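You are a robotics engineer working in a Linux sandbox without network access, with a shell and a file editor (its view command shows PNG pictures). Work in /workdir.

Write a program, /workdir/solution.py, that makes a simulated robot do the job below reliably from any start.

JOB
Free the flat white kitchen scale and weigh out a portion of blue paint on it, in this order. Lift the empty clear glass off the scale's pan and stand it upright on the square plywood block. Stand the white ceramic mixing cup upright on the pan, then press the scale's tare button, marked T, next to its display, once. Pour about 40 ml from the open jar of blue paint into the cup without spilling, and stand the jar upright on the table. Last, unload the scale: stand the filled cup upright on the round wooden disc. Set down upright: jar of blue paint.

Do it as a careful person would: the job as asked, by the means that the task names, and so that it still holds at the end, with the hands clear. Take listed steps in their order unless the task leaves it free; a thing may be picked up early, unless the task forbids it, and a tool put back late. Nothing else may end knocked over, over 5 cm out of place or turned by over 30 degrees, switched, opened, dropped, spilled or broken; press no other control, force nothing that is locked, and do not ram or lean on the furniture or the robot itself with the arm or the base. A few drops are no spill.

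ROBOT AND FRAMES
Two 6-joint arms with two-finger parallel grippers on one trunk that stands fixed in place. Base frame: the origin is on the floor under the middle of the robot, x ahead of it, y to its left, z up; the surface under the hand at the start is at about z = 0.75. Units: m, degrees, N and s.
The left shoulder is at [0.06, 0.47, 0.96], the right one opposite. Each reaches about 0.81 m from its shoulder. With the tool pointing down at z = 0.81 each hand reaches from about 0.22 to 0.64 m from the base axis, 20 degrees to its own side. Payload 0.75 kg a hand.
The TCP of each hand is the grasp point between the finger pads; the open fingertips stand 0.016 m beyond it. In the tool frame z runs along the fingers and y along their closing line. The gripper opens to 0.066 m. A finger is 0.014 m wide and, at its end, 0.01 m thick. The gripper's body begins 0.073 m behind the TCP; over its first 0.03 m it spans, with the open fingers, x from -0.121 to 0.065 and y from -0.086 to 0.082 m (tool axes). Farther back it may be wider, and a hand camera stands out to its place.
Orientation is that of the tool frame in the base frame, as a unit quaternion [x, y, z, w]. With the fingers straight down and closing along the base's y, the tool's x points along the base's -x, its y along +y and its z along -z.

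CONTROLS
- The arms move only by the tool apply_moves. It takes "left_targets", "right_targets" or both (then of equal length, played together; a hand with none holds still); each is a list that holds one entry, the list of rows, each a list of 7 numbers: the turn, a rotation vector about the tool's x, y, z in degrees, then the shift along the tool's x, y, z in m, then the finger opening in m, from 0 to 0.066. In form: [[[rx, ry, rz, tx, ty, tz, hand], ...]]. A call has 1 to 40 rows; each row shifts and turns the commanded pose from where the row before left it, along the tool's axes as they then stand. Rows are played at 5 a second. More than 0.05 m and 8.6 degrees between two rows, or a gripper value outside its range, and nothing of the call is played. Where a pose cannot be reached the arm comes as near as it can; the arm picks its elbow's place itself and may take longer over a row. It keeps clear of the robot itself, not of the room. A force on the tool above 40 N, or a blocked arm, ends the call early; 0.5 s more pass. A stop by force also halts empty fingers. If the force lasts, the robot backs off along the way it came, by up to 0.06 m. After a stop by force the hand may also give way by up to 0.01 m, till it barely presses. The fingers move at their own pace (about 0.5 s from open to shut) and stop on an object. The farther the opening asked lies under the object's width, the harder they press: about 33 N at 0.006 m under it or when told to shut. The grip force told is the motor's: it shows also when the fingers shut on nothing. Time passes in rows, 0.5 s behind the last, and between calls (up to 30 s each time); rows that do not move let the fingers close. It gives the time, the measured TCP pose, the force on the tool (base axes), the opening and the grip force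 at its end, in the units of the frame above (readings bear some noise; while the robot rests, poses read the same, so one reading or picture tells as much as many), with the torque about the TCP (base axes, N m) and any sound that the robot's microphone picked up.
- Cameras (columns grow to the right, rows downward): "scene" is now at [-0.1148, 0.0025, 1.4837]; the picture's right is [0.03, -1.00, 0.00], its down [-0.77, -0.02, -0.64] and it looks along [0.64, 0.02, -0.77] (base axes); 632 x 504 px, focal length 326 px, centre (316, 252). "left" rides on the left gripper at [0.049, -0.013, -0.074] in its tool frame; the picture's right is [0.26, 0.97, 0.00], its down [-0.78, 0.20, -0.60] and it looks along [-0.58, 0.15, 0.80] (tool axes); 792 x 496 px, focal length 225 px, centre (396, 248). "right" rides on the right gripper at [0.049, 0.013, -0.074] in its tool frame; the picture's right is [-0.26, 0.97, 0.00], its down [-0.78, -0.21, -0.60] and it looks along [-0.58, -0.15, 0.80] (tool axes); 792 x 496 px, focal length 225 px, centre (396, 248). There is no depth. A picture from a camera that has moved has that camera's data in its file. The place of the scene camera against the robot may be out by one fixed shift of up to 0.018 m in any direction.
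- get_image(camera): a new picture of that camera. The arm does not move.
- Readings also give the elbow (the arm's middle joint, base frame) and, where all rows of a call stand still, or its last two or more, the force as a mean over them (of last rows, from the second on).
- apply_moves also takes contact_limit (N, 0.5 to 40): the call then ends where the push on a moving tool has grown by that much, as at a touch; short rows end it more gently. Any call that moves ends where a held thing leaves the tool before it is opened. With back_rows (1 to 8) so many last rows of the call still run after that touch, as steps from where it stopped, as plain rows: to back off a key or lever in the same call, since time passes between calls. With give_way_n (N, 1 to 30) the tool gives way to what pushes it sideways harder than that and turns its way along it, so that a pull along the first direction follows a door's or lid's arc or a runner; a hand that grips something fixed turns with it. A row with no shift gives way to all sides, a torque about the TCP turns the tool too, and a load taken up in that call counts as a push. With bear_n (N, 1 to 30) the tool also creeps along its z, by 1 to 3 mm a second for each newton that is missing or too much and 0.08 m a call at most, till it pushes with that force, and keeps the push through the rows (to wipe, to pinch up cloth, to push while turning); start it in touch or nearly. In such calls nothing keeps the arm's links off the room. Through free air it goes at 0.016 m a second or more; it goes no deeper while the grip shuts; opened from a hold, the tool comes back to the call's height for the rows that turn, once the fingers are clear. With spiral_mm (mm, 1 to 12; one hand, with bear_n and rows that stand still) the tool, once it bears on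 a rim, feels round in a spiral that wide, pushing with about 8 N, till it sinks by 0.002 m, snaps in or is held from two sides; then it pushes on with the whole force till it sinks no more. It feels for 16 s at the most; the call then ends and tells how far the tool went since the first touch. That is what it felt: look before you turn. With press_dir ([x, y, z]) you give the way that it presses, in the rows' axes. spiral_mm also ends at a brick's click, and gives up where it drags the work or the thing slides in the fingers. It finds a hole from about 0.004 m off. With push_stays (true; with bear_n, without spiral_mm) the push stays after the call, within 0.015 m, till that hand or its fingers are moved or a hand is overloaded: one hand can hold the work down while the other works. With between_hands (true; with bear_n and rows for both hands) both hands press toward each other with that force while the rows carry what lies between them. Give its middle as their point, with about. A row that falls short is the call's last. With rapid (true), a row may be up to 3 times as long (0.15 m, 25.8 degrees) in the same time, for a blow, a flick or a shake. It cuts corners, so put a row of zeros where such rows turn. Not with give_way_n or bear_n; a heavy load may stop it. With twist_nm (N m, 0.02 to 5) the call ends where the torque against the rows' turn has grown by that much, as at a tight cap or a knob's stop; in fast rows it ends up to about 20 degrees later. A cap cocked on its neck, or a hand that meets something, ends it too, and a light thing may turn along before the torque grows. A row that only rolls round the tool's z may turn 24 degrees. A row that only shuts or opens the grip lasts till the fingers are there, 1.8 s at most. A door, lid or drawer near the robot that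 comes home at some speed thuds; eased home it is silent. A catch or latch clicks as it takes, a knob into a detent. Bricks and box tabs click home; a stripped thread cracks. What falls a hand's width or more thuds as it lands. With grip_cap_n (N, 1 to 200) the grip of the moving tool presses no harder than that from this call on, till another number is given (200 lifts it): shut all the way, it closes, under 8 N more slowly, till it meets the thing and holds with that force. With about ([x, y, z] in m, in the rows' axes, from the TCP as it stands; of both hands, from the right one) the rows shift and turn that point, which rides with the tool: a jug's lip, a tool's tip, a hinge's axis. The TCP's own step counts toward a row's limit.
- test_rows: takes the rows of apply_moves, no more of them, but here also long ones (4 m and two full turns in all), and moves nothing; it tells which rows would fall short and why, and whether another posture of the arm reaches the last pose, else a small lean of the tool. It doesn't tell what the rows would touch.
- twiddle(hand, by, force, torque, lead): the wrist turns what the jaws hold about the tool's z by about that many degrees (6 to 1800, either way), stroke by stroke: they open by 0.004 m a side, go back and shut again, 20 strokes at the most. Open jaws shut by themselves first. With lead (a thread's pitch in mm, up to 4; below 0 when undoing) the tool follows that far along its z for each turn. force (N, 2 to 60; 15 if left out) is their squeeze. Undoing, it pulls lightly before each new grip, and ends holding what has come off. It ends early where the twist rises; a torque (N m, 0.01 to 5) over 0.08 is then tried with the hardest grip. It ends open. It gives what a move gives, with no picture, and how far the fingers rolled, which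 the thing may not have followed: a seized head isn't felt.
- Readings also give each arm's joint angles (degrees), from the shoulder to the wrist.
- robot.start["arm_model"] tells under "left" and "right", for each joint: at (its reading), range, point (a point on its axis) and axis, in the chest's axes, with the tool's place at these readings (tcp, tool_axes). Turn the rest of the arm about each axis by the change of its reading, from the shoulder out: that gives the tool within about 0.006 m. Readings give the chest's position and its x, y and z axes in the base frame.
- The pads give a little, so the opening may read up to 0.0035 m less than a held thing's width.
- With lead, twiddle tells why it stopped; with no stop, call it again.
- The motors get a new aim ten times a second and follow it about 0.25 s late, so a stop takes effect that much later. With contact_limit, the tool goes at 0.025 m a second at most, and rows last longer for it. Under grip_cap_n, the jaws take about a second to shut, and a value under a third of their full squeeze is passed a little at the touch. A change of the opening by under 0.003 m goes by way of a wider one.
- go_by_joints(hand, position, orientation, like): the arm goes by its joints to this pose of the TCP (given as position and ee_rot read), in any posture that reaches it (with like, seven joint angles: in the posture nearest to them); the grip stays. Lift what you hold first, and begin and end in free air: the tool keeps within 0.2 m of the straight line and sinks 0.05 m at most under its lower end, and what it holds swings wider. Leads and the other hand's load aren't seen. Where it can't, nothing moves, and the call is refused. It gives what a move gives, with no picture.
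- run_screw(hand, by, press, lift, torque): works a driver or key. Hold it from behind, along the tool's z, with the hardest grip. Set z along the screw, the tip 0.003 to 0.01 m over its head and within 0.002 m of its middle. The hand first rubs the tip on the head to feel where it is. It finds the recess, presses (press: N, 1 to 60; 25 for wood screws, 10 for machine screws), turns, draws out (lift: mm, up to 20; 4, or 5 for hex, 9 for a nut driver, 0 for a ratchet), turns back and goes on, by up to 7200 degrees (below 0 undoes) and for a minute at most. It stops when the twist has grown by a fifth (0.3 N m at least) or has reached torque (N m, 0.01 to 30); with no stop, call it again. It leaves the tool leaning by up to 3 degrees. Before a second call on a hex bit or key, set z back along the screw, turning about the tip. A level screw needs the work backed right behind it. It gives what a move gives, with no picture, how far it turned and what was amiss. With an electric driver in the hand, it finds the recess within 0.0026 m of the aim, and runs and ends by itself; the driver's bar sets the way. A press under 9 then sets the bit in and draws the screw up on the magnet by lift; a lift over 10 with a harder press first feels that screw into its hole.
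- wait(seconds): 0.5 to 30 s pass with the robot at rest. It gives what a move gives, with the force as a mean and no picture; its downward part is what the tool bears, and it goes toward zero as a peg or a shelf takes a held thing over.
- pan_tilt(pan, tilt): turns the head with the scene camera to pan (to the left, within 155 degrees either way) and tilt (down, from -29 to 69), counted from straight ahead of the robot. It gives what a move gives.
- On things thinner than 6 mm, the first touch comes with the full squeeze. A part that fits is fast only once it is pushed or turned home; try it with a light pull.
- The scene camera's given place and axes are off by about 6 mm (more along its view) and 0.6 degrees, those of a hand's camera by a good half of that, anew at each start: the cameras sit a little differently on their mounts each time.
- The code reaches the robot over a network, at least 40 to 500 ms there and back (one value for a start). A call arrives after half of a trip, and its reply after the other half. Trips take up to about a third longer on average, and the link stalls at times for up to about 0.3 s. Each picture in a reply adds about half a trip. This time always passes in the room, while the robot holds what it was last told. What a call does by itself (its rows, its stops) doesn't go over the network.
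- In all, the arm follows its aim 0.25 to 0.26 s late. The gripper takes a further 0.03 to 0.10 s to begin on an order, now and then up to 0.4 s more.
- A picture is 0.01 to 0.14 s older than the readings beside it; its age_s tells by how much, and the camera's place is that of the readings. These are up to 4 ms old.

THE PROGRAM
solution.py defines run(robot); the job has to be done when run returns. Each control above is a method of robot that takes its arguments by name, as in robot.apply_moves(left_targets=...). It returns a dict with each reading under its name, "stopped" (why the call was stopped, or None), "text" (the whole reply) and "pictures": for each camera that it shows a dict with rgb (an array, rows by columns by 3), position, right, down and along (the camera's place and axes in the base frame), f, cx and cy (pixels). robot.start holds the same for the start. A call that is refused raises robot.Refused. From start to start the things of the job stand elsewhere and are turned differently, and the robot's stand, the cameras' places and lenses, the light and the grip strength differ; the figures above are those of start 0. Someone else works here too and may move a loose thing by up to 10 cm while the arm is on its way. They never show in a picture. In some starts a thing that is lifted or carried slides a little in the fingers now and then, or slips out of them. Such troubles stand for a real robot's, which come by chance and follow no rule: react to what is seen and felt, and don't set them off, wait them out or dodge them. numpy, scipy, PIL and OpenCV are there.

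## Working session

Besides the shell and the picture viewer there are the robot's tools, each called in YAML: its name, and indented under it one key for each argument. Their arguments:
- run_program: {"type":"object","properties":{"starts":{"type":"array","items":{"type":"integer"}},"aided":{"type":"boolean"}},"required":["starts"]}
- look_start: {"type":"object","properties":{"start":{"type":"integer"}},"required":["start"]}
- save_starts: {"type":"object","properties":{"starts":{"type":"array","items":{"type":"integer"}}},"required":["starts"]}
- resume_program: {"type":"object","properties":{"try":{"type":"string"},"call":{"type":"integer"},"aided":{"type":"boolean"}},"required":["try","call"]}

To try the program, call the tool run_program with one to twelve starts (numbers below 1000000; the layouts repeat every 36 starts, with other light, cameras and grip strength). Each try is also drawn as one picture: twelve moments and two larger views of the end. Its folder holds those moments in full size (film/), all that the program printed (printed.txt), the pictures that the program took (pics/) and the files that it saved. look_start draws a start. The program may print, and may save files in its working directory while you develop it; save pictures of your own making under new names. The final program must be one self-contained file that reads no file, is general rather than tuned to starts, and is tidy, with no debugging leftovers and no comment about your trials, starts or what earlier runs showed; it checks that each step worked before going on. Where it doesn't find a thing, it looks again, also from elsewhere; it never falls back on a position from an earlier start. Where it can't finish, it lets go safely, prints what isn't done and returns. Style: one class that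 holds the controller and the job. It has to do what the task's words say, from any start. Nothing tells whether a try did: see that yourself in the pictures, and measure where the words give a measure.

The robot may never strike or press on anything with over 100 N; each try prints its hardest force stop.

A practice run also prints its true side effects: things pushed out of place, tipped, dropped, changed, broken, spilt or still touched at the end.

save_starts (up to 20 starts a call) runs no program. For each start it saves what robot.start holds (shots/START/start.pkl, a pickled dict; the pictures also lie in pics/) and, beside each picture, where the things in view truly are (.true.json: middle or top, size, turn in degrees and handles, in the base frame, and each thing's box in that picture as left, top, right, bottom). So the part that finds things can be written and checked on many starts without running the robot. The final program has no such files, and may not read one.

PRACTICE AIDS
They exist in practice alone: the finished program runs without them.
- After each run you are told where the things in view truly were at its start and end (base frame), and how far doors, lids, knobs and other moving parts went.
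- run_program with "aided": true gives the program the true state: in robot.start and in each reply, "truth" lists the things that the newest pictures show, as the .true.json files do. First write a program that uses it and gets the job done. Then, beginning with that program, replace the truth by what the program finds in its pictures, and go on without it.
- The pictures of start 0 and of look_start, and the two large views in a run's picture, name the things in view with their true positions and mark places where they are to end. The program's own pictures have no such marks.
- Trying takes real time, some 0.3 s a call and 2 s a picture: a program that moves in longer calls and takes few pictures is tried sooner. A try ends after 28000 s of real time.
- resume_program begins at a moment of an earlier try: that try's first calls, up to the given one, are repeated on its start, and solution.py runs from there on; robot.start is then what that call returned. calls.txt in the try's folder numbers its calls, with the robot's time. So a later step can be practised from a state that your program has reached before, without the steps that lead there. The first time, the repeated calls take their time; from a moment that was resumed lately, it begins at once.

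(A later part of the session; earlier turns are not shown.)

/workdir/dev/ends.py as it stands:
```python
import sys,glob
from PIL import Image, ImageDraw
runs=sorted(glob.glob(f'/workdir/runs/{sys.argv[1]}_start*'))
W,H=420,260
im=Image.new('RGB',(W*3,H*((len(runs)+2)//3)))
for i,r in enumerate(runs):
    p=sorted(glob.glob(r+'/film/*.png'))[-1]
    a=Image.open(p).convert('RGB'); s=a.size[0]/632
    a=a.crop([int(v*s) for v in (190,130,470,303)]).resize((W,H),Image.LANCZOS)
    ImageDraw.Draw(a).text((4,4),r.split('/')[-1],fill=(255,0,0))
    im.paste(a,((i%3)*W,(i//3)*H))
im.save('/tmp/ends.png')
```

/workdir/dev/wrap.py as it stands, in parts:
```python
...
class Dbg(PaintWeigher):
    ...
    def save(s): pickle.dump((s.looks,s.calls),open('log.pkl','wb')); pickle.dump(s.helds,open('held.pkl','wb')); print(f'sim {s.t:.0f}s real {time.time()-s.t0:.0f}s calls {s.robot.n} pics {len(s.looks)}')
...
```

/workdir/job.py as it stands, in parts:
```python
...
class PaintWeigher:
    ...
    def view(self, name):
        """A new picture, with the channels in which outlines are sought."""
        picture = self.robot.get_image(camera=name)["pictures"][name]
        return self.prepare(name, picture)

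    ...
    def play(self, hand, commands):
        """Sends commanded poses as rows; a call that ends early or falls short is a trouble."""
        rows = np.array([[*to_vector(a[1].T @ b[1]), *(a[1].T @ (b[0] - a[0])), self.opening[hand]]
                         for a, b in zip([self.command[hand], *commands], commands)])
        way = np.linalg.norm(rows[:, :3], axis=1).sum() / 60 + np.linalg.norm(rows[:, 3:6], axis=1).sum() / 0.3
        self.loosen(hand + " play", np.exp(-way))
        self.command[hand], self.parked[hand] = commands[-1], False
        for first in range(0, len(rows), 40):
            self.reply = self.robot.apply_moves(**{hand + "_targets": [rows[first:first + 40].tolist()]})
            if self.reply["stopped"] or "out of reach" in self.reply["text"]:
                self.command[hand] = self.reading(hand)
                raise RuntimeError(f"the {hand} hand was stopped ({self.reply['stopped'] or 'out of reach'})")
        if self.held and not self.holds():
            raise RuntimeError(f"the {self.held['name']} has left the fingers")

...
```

```bash
cd /workdir; python3 dev/ends.py 028; ls runs/028_start411/pics | grep png | tail -24 | tr '\n' ' ' | sed 's/.png//g'; echo; ls runs/028_start406/pics | grep png | head -24 | tr '\n' ' ' | sed 's/.png//g'; echo; sed -n '1,50p' runs/028_start406/calls.txt | tr '\n' ';' | sed 's/apply_moves/mv/g; s/get_image/IMG/g'
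```

```text
192_right 194_right 196_right 198_right 202_right 205_scene 207_left 222_left 224_scene 226_left 229_left 234_left 236_left 241_scene 243_left 245_left 247_left 252_left 255_left 257_left 259_left 260_left 273_left 275_scene 
000_left 000_right 000_scene 001_left 002_right 007_scene 010_right 015_left 020_right 022_right 028_right 031_right 036_scene 039_right 040_right 054_right 058_left 061_left 066_left 069_left 071_left 074_left 075_scene 076_left 
1 0.1 s IMG;2 0.9 s IMG;3 2.6 s pan_tilt;4 7.5 s mv;5 11.9 s mv;6 12.2 s IMG;7 35.5 s mv;8 35.7 s IMG;9 43.3 s mv;10 48.5 s mv;11 48.7 s IMG;12 58.6 s mv;13 66.0 s mv;14 66.3 s IMG;15 69.7 s mv;16 69.9 s IMG;17 72.4 s mv;18 73.8 s mv;19 75.1 s mv;20 77.0 s mv;21 77.2 s IMG;22 79.5 s mv;23 79.7 s IMG;24 81.2 s mv;25 83.4 s mv;26 84.8 s mv;27 85.0 s IMG;28 91.8 s mv;29 92.1 s IMG;30 92.8 s IMG;31 96.0 s mv;32 97.2 s mv;33 98.5 s mv;34 99.9 s mv;35 101.2 s mv;36 102.5 s mv;37 103.8 s mv;38 105.2 s mv;39 107.3 s mv;40 109.7 s mv;41 109.9 s IMG;42 117.6 s mv;43 123.4 s mv;44 123.7 s IMG;45 126.4 s mv;46 126.7 s IMG;47 128.2 s mv;48 129.6 s mv;49 130.9 s mv;50 132.2 s mv;
```

View /tmp/ends.png

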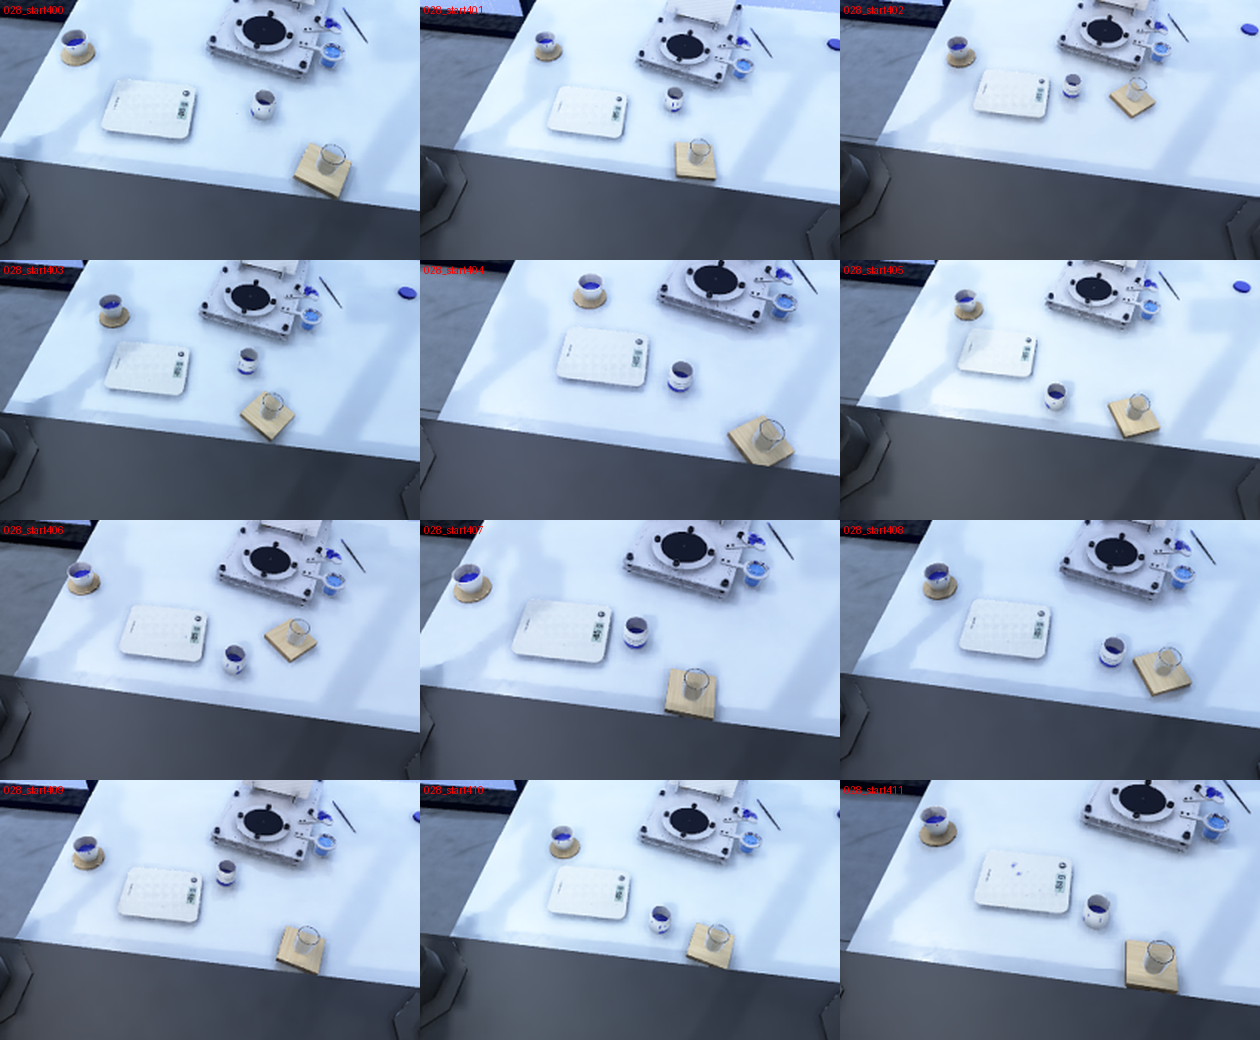

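```bash
cd /workdir; python3 - <<'EOF'
from PIL import Image, ImageDraw
ps=[('028_start411',n) for n in ('229_left','236_left','241_scene','243_left','247_left','257_left')]+[('028_start406',n) for n in ('028_right','031_right','036_scene')]
im=Image.new('RGB',(1260,263*3))
for i,(r,n) in enumerate(ps):
    x=Image.open(f'runs/{r}/pics/{n}.png').convert('RGB')
    x=x.crop((120,110,520,360) if 'scene' in n else (130,0,662,333)).resize((420,263),Image.LANCZOS)
    ImageDraw.Draw(x).text((4,4),r[-3:]+' '+n,fill=(255,0,0)); im.paste(x,(i%3*420,i//3*263))
im.save('/tmp/m.png')
EOF
```

```text
(no output)
```

View /tmp/m.png

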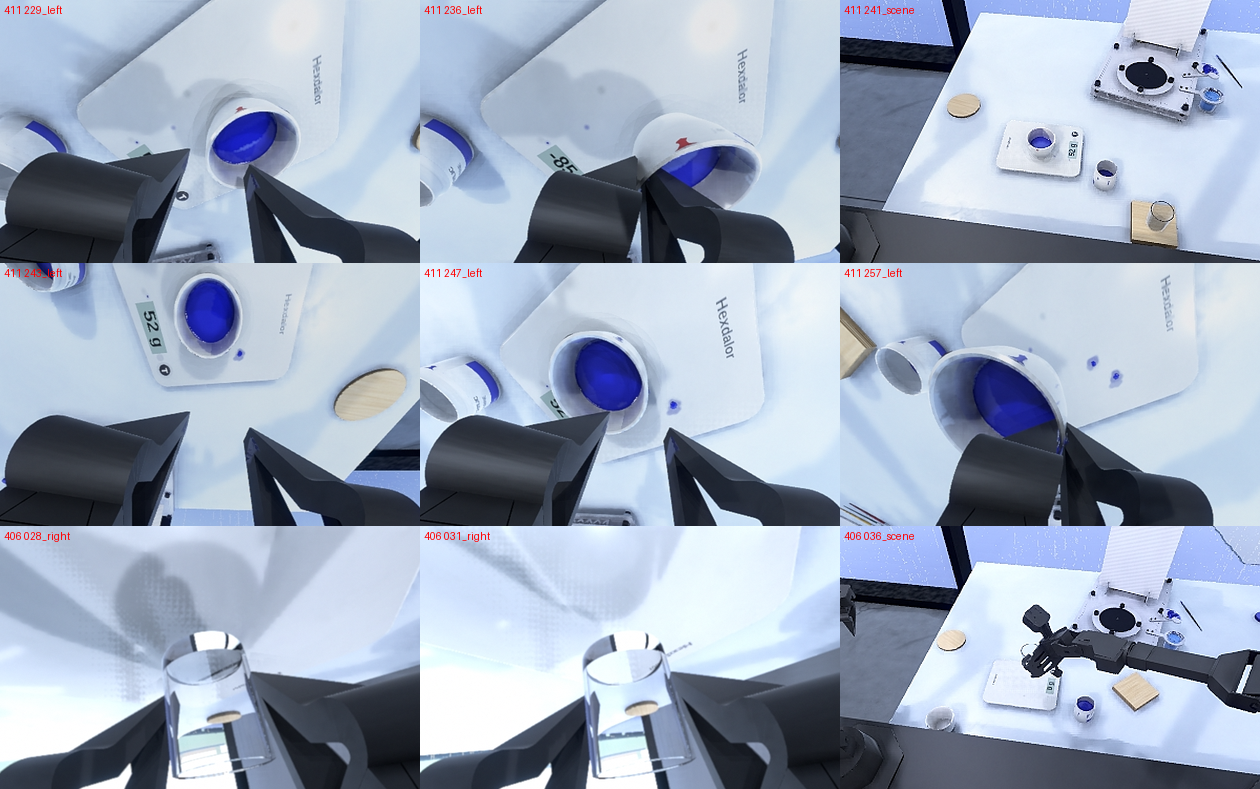

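```bash
cd /workdir; cmp solution.py dev/job_028.py
```

```text
(no output)
```

run_program:
  starts: [412,413,414,415,416,417,418,419,420,421,422,423]

```text
start 412: the program ran to its end; ended at 385 s after 232 calls; force stops 0; side effects: none; picture: runs/029_start412/film.png
truly, at the start (base frame, m): spare rinse glass middle [0.4, 0.118, 0.797], turned -90.0 degrees; plywood block middle [0.312, -0.205, 0.759], turned 92.0 degrees; mixing cup middle [0.269, 0.36, 0.776], turned 17.0 degrees; kitchen scale pan top [0.4, 0.118, 0.768], turned 0.0 degrees; kitchen scale tare button middle [0.455, 0.014, 0.769], slid to -0.0 (shut 0.0, open 0.002); jar of blue paint middle [0.367, -0.074, 0.781], turned -107.0 degrees; white table top [0.619, -0.462, 0.75], turned -90.0 degrees; wooden disc middle [0.584, 0.374, 0.754], turned -22.0 degrees; kitchen scale middle [0.4, 0.1, 0.759], turned 0.0 degrees
truly, at the end (base frame, m): spare rinse glass middle [0.312, -0.206, 0.797], turned -152.0 degrees; plywood block middle [0.312, -0.205, 0.759], turned 92.0 degrees; mixing cup middle [0.588, 0.371, 0.785], turned -3.0 degrees; kitchen scale pan top [0.4, 0.118, 0.768], turned 0.0 degrees; jar of blue paint middle [0.367, -0.075, 0.781], turned -106.0 degrees; white table top [0.619, -0.462, 0.75], turned -90.0 degrees; wooden disc middle [0.585, 0.374, 0.754], turned -22.0 degrees; rinse glass middle [0.635, -0.374, 0.779], turned -105.0 degrees
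truly, parts that move: kitchen scale tare button slides from 0 (shut) to 2 (open) mm: -0 at the start, -0 to 2 on the way, -0 at the end; black turntable turns from 0 (shut) to 360 (open) degrees: -0 at the start, -0 to -0 on the way, -0 at the end
The cup has slid in the fingers and is taken anew.
Done, with 53 g of paint in the cup.

start 413: the program ran to its end; ended at 450 s after 248 calls; force stops 0; side effects: none; picture: runs/029_start413/film.png
truly, at the start (base frame, m): spare rinse glass middle [0.4, 0.118, 0.797], turned -90.0 degrees; plywood block middle [0.293, -0.115, 0.759], turned 19.0 degrees; mixing cup middle [0.335, 0.283, 0.776], turned -179.0 degrees; kitchen scale pan top [0.4, 0.118, 0.768], turned 0.0 degrees; kitchen scale tare button middle [0.455, 0.014, 0.769], slid to -0.0 (shut 0.0, open 0.002); jar of blue paint middle [0.453, -0.156, 0.781], turned -143.0 degrees; white table top [0.619, -0.462, 0.75], turned -90.0 degrees; wooden disc middle [0.586, 0.383, 0.754], turned 86.0 degrees; kitchen scale middle [0.4, 0.1, 0.759], turned 0.0 degrees; black turntable middle [0.686, -0.182, 0.813], turned to -0.0 degrees (shut 0.0, open 360.0)
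truly, at the end (base frame, m): spare rinse glass middle [0.293, -0.118, 0.797], turned -125.0 degrees; plywood block middle [0.294, -0.117, 0.759], turned 19.0 degrees; mixing cup middle [0.594, 0.378, 0.785], turned -166.0 degrees; kitchen scale pan top [0.4, 0.118, 0.768], turned 0.0 degrees; jar of blue paint middle [0.423, -0.08, 0.781], turned -146.0 degrees; white table top [0.619, -0.462, 0.75], turned -90.0 degrees; wooden disc middle [0.587, 0.383, 0.754], turned 86.0 degrees; rinse glass middle [0.635, -0.374, 0.779], turned -105.0 degrees
truly, parts that move: kitchen scale tare button slides from 0 (shut) to 2 (open) mm: -0 at the start, -0 to 2 on the way, -0 at the end; black turntable turns from 0 (shut) to 360 (open) degrees: -0 at the start, -0 to -0 on the way, -0 at the end
The jar has slid in the fingers and is taken anew.
Trouble (pour the paint): the left hand was stopped (stopped in row 10 (left hand): the held thing left the tool; the commanded pose is now the measured one)
Done, with 51 g of paint in the cup.

start 414: the program ran to its end; ended at 417 s after 218 calls; force stops 0; side effects: none; picture: runs/029_start414/film.png
truly, at the start (base frame, m): spare rinse glass middle [0.4, 0.168, 0.797], turned -90.0 degrees; plywood block middle [0.412, -0.172, 0.759], turned -38.0 degrees; mixing cup middle [0.264, 0.421, 0.776], turned 103.0 degrees; kitchen scale pan top [0.4, 0.168, 0.768], turned 0.0 degrees; jar of blue paint middle [0.394, -0.013, 0.781], turned -136.0 degrees; white table top [0.619, -0.412, 0.75], turned -90.0 degrees; wooden disc middle [0.639, 0.377, 0.754], turned 32.0 degrees; kitchen scale middle [0.4, 0.15, 0.759], turned 0.0 degrees
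truly, at the end (base frame, m): spare rinse glass middle [0.417, -0.171, 0.797], turned -97.0 degrees; plywood block middle [0.413, -0.171, 0.759], turned -38.0 degrees; mixing cup middle [0.646, 0.38, 0.785], turned 75.0 degrees; kitchen scale pan top [0.4, 0.168, 0.768], turned 0.0 degrees; jar of blue paint middle [0.397, -0.038, 0.781], turned -137.0 degrees; white table top [0.619, -0.412, 0.75], turned -90.0 degrees; wooden disc middle [0.641, 0.376, 0.754], turned 32.0 degrees
truly, parts that move: black turntable turns from 0 (shut) to 360 (open) degrees: -0 at the start, -0 to -0 on the way, -0 at the end; kitchen scale tare button slides from 0 (shut) to 2 (open) mm: -0 at the start, -0 to 2 on the way, -0 at the end
Done, with 52 g of paint in the cup.

start 415: the program ran to its end; ended at 471 s after 241 calls; force stops 0; side effects: blue jar was dropped, not set down; picture: runs/029_start415/film.png
truly, at the start (base frame, m): spare rinse glass middle [0.45, 0.118, 0.797], turned -90.0 degrees; plywood block middle [0.311, -0.138, 0.759], turned 125.0 degrees; mixing cup middle [0.366, 0.34, 0.776], turned -176.0 degrees; kitchen scale pan top [0.45, 0.118, 0.768], turned 0.0 degrees; jar of blue paint middle [0.45, -0.134, 0.781], turned -69.0 degrees; white table top [0.669, -0.462, 0.75], turned -90.0 degrees; wooden disc middle [0.667, 0.265, 0.754], turned -35.0 degrees; kitchen scale middle [0.45, 0.1, 0.759], turned 0.0 degrees; black turntable middle [0.736, -0.182, 0.813], turned to -0.0 degrees (shut 0.0, open 360.0)
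truly, at the end (base frame, m): spare rinse glass middle [0.312, -0.144, 0.797], turned -163.0 degrees; plywood block middle [0.311, -0.138, 0.759], turned 125.0 degrees; mixing cup middle [0.671, 0.26, 0.785], turned -180.0 degrees; kitchen scale pan top [0.45, 0.118, 0.768], turned 0.0 degrees; jar of blue paint middle [0.299, 0.012, 0.781], turned -11.0 degrees; white table top [0.669, -0.462, 0.75], turned -90.0 degrees; wooden disc middle [0.672, 0.264, 0.754], turned -35.0 degrees
truly, parts that move: black turntable turns from 0 (shut) to 360 (open) degrees: -0 at the start, -0 to -0 on the way, -0 at the end; kitchen scale tare button slides from 0 (shut) to 2 (open) mm: -0 at the start, -0 to 2 on the way, -0 at the end
Trouble (pour the paint): the left hand was stopped (stopped in row 10 (left hand): the held thing left the tool; the commanded pose is now the measured one)
Done, with 53 g of paint in the cup.

start 416: the program ran to its end; ended at 322 s after 193 calls; force stops 0; side effects: none; picture: runs/029_start416/film.png
truly, at the start (base frame, m): spare rinse glass middle [0.45, 0.168, 0.797], turned -90.0 degrees; plywood block middle [0.417, -0.226, 0.759], turned 173.0 degrees; mixing cup middle [0.334, 0.358, 0.776], turned 143.0 degrees; kitchen scale pan top [0.45, 0.168, 0.768], turned 0.0 degrees; kitchen scale tare button middle [0.505, 0.064, 0.769], slid to -0.0 (shut 0.0, open 0.002); jar of blue paint middle [0.438, -0.061, 0.781], turned -171.0 degrees; white table top [0.669, -0.412, 0.75], turned -90.0 degrees; wooden disc middle [0.475, 0.37, 0.754], turned -54.0 degrees; kitchen scale middle [0.45, 0.15, 0.759], turned 0.0 degrees; black turntable middle [0.736, -0.132, 0.813], turned to -0.0 degrees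 (shut 0.0, open 360.0)
truly, at the end (base frame, m): spare rinse glass middle [0.417, -0.228, 0.797], turned -79.0 degrees; plywood block middle [0.418, -0.225, 0.759], turned 173.0 degrees; mixing cup middle [0.478, 0.368, 0.785], turned 155.0 degrees; kitchen scale pan top [0.45, 0.168, 0.768], turned 0.0 degrees; kitchen scale tare button middle [0.505, 0.064, 0.769], slid to -0.0 (shut 0.0, open 0.002); jar of blue paint middle [0.439, -0.059, 0.781], turned -166.0 degrees; white table top [0.669, -0.412, 0.75], turned -90.0 degrees; wooden disc middle [0.476, 0.37, 0.754], turned -54.0 degrees
truly, parts that move: kitchen scale tare button slides from 0 (shut) to 2 (open) mm: -0 at the start, -0 to 2 on the way, -0 at the end; black turntable turns from 0 (shut) to 360 (open) degrees: -0 at the start, -0 to -0 on the way, -0 at the end
Done, with 53 g of paint in the cup.

start 417: the program ran to its end; ended at 360 s after 189 calls; force stops 0; side effects: none; picture: runs/029_start417/film.png
truly, at the start (base frame, m): spare rinse glass middle [0.4, 0.168, 0.797], turned -90.0 degrees; plywood block middle [0.283, -0.125, 0.759], turned 73.0 degrees; mixing cup middle [0.35, 0.356, 0.776], turned 6.0 degrees; kitchen scale pan top [0.4, 0.168, 0.768], turned 0.0 degrees; kitchen scale tare button middle [0.455, 0.064, 0.769], slid to -0.0 (shut 0.0, open 0.002); jar of blue paint middle [0.385, -0.004, 0.781], turned -1.0 degrees; white table top [0.619, -0.412, 0.75], turned -90.0 degrees; wooden disc middle [0.495, 0.438, 0.754], turned 58.0 degrees; kitchen scale middle [0.4, 0.15, 0.759], turned 0.0 degrees
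truly, at the end (base frame, m): spare rinse glass middle [0.28, -0.128, 0.797], turned -94.0 degrees; plywood block middle [0.283, -0.126, 0.759], turned 73.0 degrees; mixing cup middle [0.498, 0.436, 0.785], turned 45.0 degrees; kitchen scale pan top [0.4, 0.168, 0.768], turned 0.0 degrees; jar of blue paint middle [0.373, -0.045, 0.781], turned 61.0 degrees; white table top [0.619, -0.412, 0.75], turned -90.0 degrees; wooden disc middle [0.496, 0.438, 0.754], turned 57.0 degrees
truly, parts that move: kitchen scale tare button slides from 0 (shut) to 2 (open) mm: -0 at the start, -0 to 2 on the way, -0 at the end; black turntable turns from 0 (shut) to 360 (open) degrees: -0 at the start, -0 to -0 on the way, -0 at the end
Done, with 53 g of paint in the cup.

start 418: the program ran to its end; ended at 380 s after 185 calls; force stops 0; side effects: none; picture: runs/029_start418/film.png
truly, at the start (base frame, m): spare rinse glass middle [0.4, 0.168, 0.797], turned -90.0 degrees; plywood block middle [0.382, -0.164, 0.759], turned 56.0 degrees; mixing cup middle [0.26, 0.313, 0.776], turned 175.0 degrees; kitchen scale pan top [0.4, 0.168, 0.768], turned 0.0 degrees; kitchen scale tare button middle [0.455, 0.064, 0.769], slid to -0.0 (shut 0.0, open 0.002); jar of blue paint middle [0.45, -0.022, 0.781], turned -133.0 degrees; white table top [0.619, -0.412, 0.75], turned -90.0 degrees; wooden disc middle [0.624, 0.353, 0.754], turned 120.0 degrees; kitchen scale middle [0.4, 0.15, 0.759], turned 0.0 degrees
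truly, at the end (base frame, m): spare rinse glass middle [0.385, -0.165, 0.797], turned -148.0 degrees; plywood block middle [0.383, -0.166, 0.759], turned 56.0 degrees; mixing cup middle [0.631, 0.35, 0.785], turned -126.0 degrees; kitchen scale pan top [0.4, 0.168, 0.768], turned 0.0 degrees; jar of blue paint middle [0.452, -0.02, 0.781], turned -131.0 degrees; white table top [0.619, -0.412, 0.75], turned -90.0 degrees; wooden disc middle [0.626, 0.353, 0.754], turned 120.0 degrees
truly, parts that move: kitchen scale tare button slides from 0 (shut) to 2 (open) mm: -0 at the start, -0 to 2 on the way, -0 at the end; black turntable turns from 0 (shut) to 360 (open) degrees: -0 at the start, -0 to -0 on the way, -0 at the end
Done, with 52 g of paint in the cup.

start 419: the program ran to its end; ended at 390 s after 220 calls; force stops 0; side effects: none; picture: runs/029_start419/film.png
truly, at the start (base frame, m): spare rinse glass middle [0.45, 0.218, 0.797], turned -90.0 degrees; plywood block middle [0.299, -0.208, 0.759], turned 135.0 degrees; mixing cup middle [0.314, 0.376, 0.776], turned -14.0 degrees; kitchen scale pan top [0.45, 0.218, 0.768], turned 0.0 degrees; jar of blue paint middle [0.523, 0.008, 0.781], turned 52.0 degrees; white table top [0.669, -0.362, 0.75], turned -90.0 degrees; wooden disc middle [0.532, 0.457, 0.754], turned 93.0 degrees; kitchen scale middle [0.45, 0.2, 0.759], turned 0.0 degrees; black turntable middle [0.736, -0.082, 0.813], turned to -0.0 degrees (shut 0.0, open 360.0)
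truly, at the end (base frame, m): spare rinse glass middle [0.302, -0.212, 0.797], turned -129.0 degrees; plywood block middle [0.299, -0.208, 0.759], turned 135.0 degrees; mixing cup middle [0.534, 0.456, 0.785], turned 2.0 degrees; kitchen scale pan top [0.45, 0.218, 0.768], turned 0.0 degrees; jar of blue paint middle [0.525, 0.01, 0.781], turned 53.0 degrees; white table top [0.669, -0.362, 0.75], turned -90.0 degrees; wooden disc middle [0.533, 0.458, 0.754], turned 93.0 degrees
truly, parts that move: black turntable turns from 0 (shut) to 360 (open) degrees: -0 at the start, -0 to -0 on the way, -0 at the end; kitchen scale tare button slides from 0 (shut) to 2 (open) mm: -0 at the start, -0 to 2 on the way, -0 at the end
Done, with 54 g of paint in the cup.

start 420: the program ran to its end; ended at 429 s after 228 calls; force stops 0; side effects: none; picture: runs/029_start420/film.png
truly, at the start (base frame, m): spare rinse glass middle [0.4, 0.168, 0.797], turned -90.0 degrees; plywood block middle [0.352, -0.197, 0.759], turned 68.0 degrees; mixing cup middle [0.358, 0.405, 0.776], turned -149.0 degrees; kitchen scale pan top [0.4, 0.168, 0.768], turned 0.0 degrees; kitchen scale tare button middle [0.455, 0.064, 0.769], slid to -0.0 (shut 0.0, open 0.002); jar of blue paint middle [0.448, -0.04, 0.781], turned 179.0 degrees; white table top [0.619, -0.412, 0.75], turned -90.0 degrees; wooden disc middle [0.614, 0.337, 0.754], turned 23.0 degrees; kitchen scale middle [0.4, 0.15, 0.759], turned 0.0 degrees
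truly, at the end (base frame, m): spare rinse glass middle [0.356, -0.197, 0.797], turned -157.0 degrees; plywood block middle [0.353, -0.196, 0.759], turned 68.0 degrees; mixing cup middle [0.619, 0.339, 0.785], turned -146.0 degrees; kitchen scale pan top [0.4, 0.168, 0.768], turned 0.0 degrees; jar of blue paint middle [0.449, -0.043, 0.781], turned -180.0 degrees; white table top [0.619, -0.412, 0.75], turned -90.0 degrees; wooden disc middle [0.616, 0.336, 0.754], turned 23.0 degrees
truly, parts that move: kitchen scale tare button slides from 0 (shut) to 2 (open) mm: -0 at the start, -0 to 2 on the way, -0 at the end; black turntable turns from 0 (shut) to 360 (open) degrees: -0 at the start, -0 to -0 on the way, -0 at the end
Trouble (pour the paint): the left hand was stopped (stopped in row 9 (left hand): the held thing left the tool; the commanded pose is now the measured one)
The cup has slid in the fingers and is taken anew.
Done, with 53 g of paint in the cup.

start 421: the program ran to its end; ended at 406 s after 219 calls; force stops 0; side effects: none; picture: runs/029_start421/film.png
truly, at the start (base frame, m): spare rinse glass middle [0.4, 0.168, 0.797], turned -90.0 degrees; plywood block middle [0.289, -0.297, 0.759], turned 66.0 degrees; mixing cup middle [0.364, 0.401, 0.776], turned -174.0 degrees; kitchen scale pan top [0.4, 0.168, 0.768], turned 0.0 degrees; kitchen scale tare button middle [0.455, 0.064, 0.769], slid to -0.0 (shut 0.0, open 0.002); jar of blue paint middle [0.286, -0.116, 0.781], turned 96.0 degrees; white table top [0.619, -0.412, 0.75], turned -90.0 degrees; wooden disc middle [0.583, 0.298, 0.754], turned -119.0 degrees; kitchen scale middle [0.4, 0.15, 0.759], turned 0.0 degrees
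truly, at the end (base frame, m): spare rinse glass middle [0.293, -0.297, 0.797], turned 174.0 degrees; plywood block middle [0.289, -0.297, 0.759], turned 66.0 degrees; mixing cup middle [0.587, 0.293, 0.785], turned -178.0 degrees; kitchen scale pan top [0.4, 0.168, 0.768], turned 0.0 degrees; jar of blue paint middle [0.293, -0.113, 0.781], turned 96.0 degrees; white table top [0.619, -0.412, 0.75], turned -90.0 degrees; wooden disc middle [0.584, 0.298, 0.754], turned -119.0 degrees; rinse glass middle [0.635, -0.324, 0.779], turned -105.0 degrees
truly, parts that move: kitchen scale tare button slides from 0 (shut) to 2 (open) mm: -0 at the start, -0 to 2 on the way, -0 at the end; black turntable turns from 0 (shut) to 360 (open) degrees: -0 at the start, -0 to -0 on the way, -0 at the end
Done, with 51 g of paint in the cup.

start 422: the program ran to its end; ended at 330 s after 187 calls; force stops 0; side effects: none; picture: runs/029_start422/film.png
truly, at the start (base frame, m): spare rinse glass middle [0.45, 0.218, 0.797], turned -90.0 degrees; plywood block middle [0.383, -0.063, 0.759], turned 17.0 degrees; mixing cup middle [0.272, 0.425, 0.776], turned 149.0 degrees; kitchen scale pan top [0.45, 0.218, 0.768], turned 0.0 degrees; kitchen scale tare button middle [0.505, 0.114, 0.769], slid to -0.0 (shut 0.0, open 0.002); jar of blue paint middle [0.498, -0.073, 0.781], turned 97.0 degrees; white table top [0.669, -0.362, 0.75], turned -90.0 degrees; wooden disc middle [0.62, 0.451, 0.754], turned 128.0 degrees; kitchen scale middle [0.45, 0.2, 0.759], turned 0.0 degrees
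truly, at the end (base frame, m): spare rinse glass middle [0.385, -0.064, 0.797], turned -115.0 degrees; plywood block middle [0.383, -0.063, 0.759], turned 17.0 degrees; mixing cup middle [0.624, 0.448, 0.785], turned 144.0 degrees; kitchen scale pan top [0.45, 0.218, 0.768], turned 0.0 degrees; jar of blue paint middle [0.518, -0.04, 0.781], turned 101.0 degrees; white table top [0.669, -0.362, 0.75], turned -90.0 degrees; wooden disc middle [0.621, 0.451, 0.754], turned 128.0 degrees
truly, parts that move: kitchen scale tare button slides from 0 (shut) to 2 (open) mm: -0 at the start, -0 to 2 on the way, -0 at the end; black turntable turns from 0 (shut) to 360 (open) degrees: -0 at the start, -0 to -0 on the way, -0 at the end
Done, with 54 g of paint in the cup.

start 423: the program ran to its end; ended at 424 s after 229 calls; force stops 0; side effects: none; picture: runs/029_start423/film.png
truly, at the start (base frame, m): spare rinse glass middle [0.45, 0.168, 0.797], turned -90.0 degrees; plywood block middle [0.356, -0.226, 0.759], turned 167.0 degrees; mixing cup middle [0.326, 0.384, 0.776], turned -84.0 degrees; kitchen scale pan top [0.45, 0.168, 0.768], turned 0.0 degrees; kitchen scale tare button middle [0.505, 0.064, 0.769], slid to -0.0 (shut 0.0, open 0.002); jar of blue paint middle [0.408, -0.011, 0.781], turned -126.0 degrees; white table top [0.669, -0.412, 0.75], turned -90.0 degrees; wooden disc middle [0.593, 0.405, 0.754], turned 5.0 degrees; kitchen scale middle [0.45, 0.15, 0.759], turned 0.0 degrees; black turntable middle [0.736, -0.132, 0.813], turned to -0.0 degrees (shut 0.0, open 360.0)
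truly, at the end (base frame, m): spare rinse glass middle [0.358, -0.226, 0.797], turned 109.0 degrees; plywood block middle [0.357, -0.225, 0.759], turned 167.0 degrees; mixing cup middle [0.596, 0.402, 0.785], turned -75.0 degrees; kitchen scale pan top [0.45, 0.168, 0.768], turned 0.0 degrees; jar of blue paint middle [0.4, -0.038, 0.781], turned -128.0 degrees; white table top [0.669, -0.412, 0.75], turned -90.0 degrees; wooden disc middle [0.594, 0.405, 0.754], turned 5.0 degrees
truly, parts that move: kitchen scale tare button slides from 0 (shut) to 2 (open) mm: -0 at the start, -0 to 2 on the way, -0 at the end; black turntable turns from 0 (shut) to 360 (open) degrees: -0 at the start, -0 to -0 on the way, -0 at the end
Done, with 54 g of paint in the cup.
```

```bash
cd /workdir; ls runs/029_start415/pics | grep png | tail -42 | tr '\n' ' ' | sed 's/.png//g'; echo; sed -n '135,215p' runs/029_start415/calls.txt | tr '\n' ';' | sed 's/apply_moves/mv/g; s/get_image/IMG/g; s/ s / /g'
```

```text
126_right 140_right 144_left 146_left 151_left 153_left 158_scene 160_left 162_left 168_left 170_left 172_left 176_left 177_left 180_right 184_right 186_right 188_right 190_right 192_right 194_right 196_right 198_right 201_right 203_right 205_right 207_right 209_right 213_right 216_scene 219_left 241_left 243_scene 245_left 247_left 253_left 255_left 258_left 260_left 261_left 275_left 277_scene 
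135 284.0 IMG;136 286.1 mv;137 287.5 mv;138 288.9 mv;139 290.3 mv;140 290.6 IMG;141 293.0 mv;142 293.2 IMG;143 296.3 mv;144 296.6 IMG;145 305.8 mv;146 307.7 mv;147 308.0 IMG;148 308.9 IMG;149 311.9 mv;150 317.1 mv;151 317.4 IMG;152 320.7 mv;153 323.0 mv;154 323.3 IMG;155 325.5 mv;156 325.8 IMG;157 327.9 mv;158 328.1 IMG;159 330.1 mv;160 330.4 IMG;161 332.6 mv;162 332.9 IMG;163 335.0 mv;164 335.2 IMG;165 337.1 mv;166 337.4 IMG;167 339.7 mv;168 340.0 IMG;169 341.9 mv;170 342.2 IMG;171 344.1 mv;172 344.4 IMG;173 346.1 mv;174 346.4 IMG;175 348.3 mv;176 348.6 IMG;177 350.5 mv;178 350.8 IMG;179 353.6 mv;180 355.8 mv;181 358.0 mv;182 358.2 IMG;183 364.4 mv;184 364.7 IMG;185 374.2 mv;186 375.4 mv;187 375.6 IMG;188 378.5 mv;189 379.9 mv;190 381.3 mv;191 382.7 mv;192 384.1 mv;193 385.4 mv;194 386.8 mv;195 388.2 mv;196 389.6 mv;197 391.0 mv;198 392.4 mv;199 393.7 mv;200 395.1 mv;201 396.5 mv;202 397.9 mv;203 399.3 mv;204 400.7 mv;205 402.9 mv;206 405.1 mv;207 405.4 IMG;208 414.0 mv;209 414.3 IMG;210 421.6 mv;211 421.8 IMG;212 425.2 mv;213 425.5 IMG;214 427.8 mv;215 429.0 mv;
```

```bash
cd /workdir; cmp job.py solution.py && echo same; wc -l job.py; ls runs | tail -15; python3 dev/ends.py 029; cat runs/029_start415/printed.txt; sed -n 180,215p runs/029_start415/calls.txt | cut -c1-220
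```

```text
same
1186 job.py
028_start409
028_start410
028_start411
029_start412
029_start413
029_start414
029_start415
029_start416
029_start417
029_start418
029_start419
029_start420
029_start421
029_start422
029_start423
Trouble (pour the paint): the left hand was stopped (stopped in row 10 (left hand): the held thing left the tool; the commanded pose is now the measured one)
Done, with 53 g of paint in the cup.
180 355.8 s apply_moves
181 358.0 s apply_moves
182 358.2 s get_image
183 364.4 s apply_moves
184 364.7 s get_image
185 374.2 s apply_moves
186 375.4 s apply_moves
187 375.6 s get_image
188 378.5 s apply_moves
189 379.9 s apply_moves
190 381.3 s apply_moves
191 382.7 s apply_moves
192 384.1 s apply_moves
193 385.4 s apply_moves
194 386.8 s apply_moves
195 388.2 s apply_moves
196 389.6 s apply_moves
197 391.0 s apply_moves
198 392.4 s apply_moves
199 393.7 s apply_moves
200 395.1 s apply_moves
201 396.5 s apply_moves
202 397.9 s apply_moves
203 399.3 s apply_moves
204 400.7 s apply_moves
205 402.9 s apply_moves
206 405.1 s apply_moves
207 405.4 s get_image
208 414.0 s apply_moves
209 414.3 s get_image
210 421.6 s apply_moves
211 421.8 s get_image
212 425.2 s apply_moves
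213 425.5 s get_image
214 427.8 s apply_moves
215 429.0 s apply_moves
```

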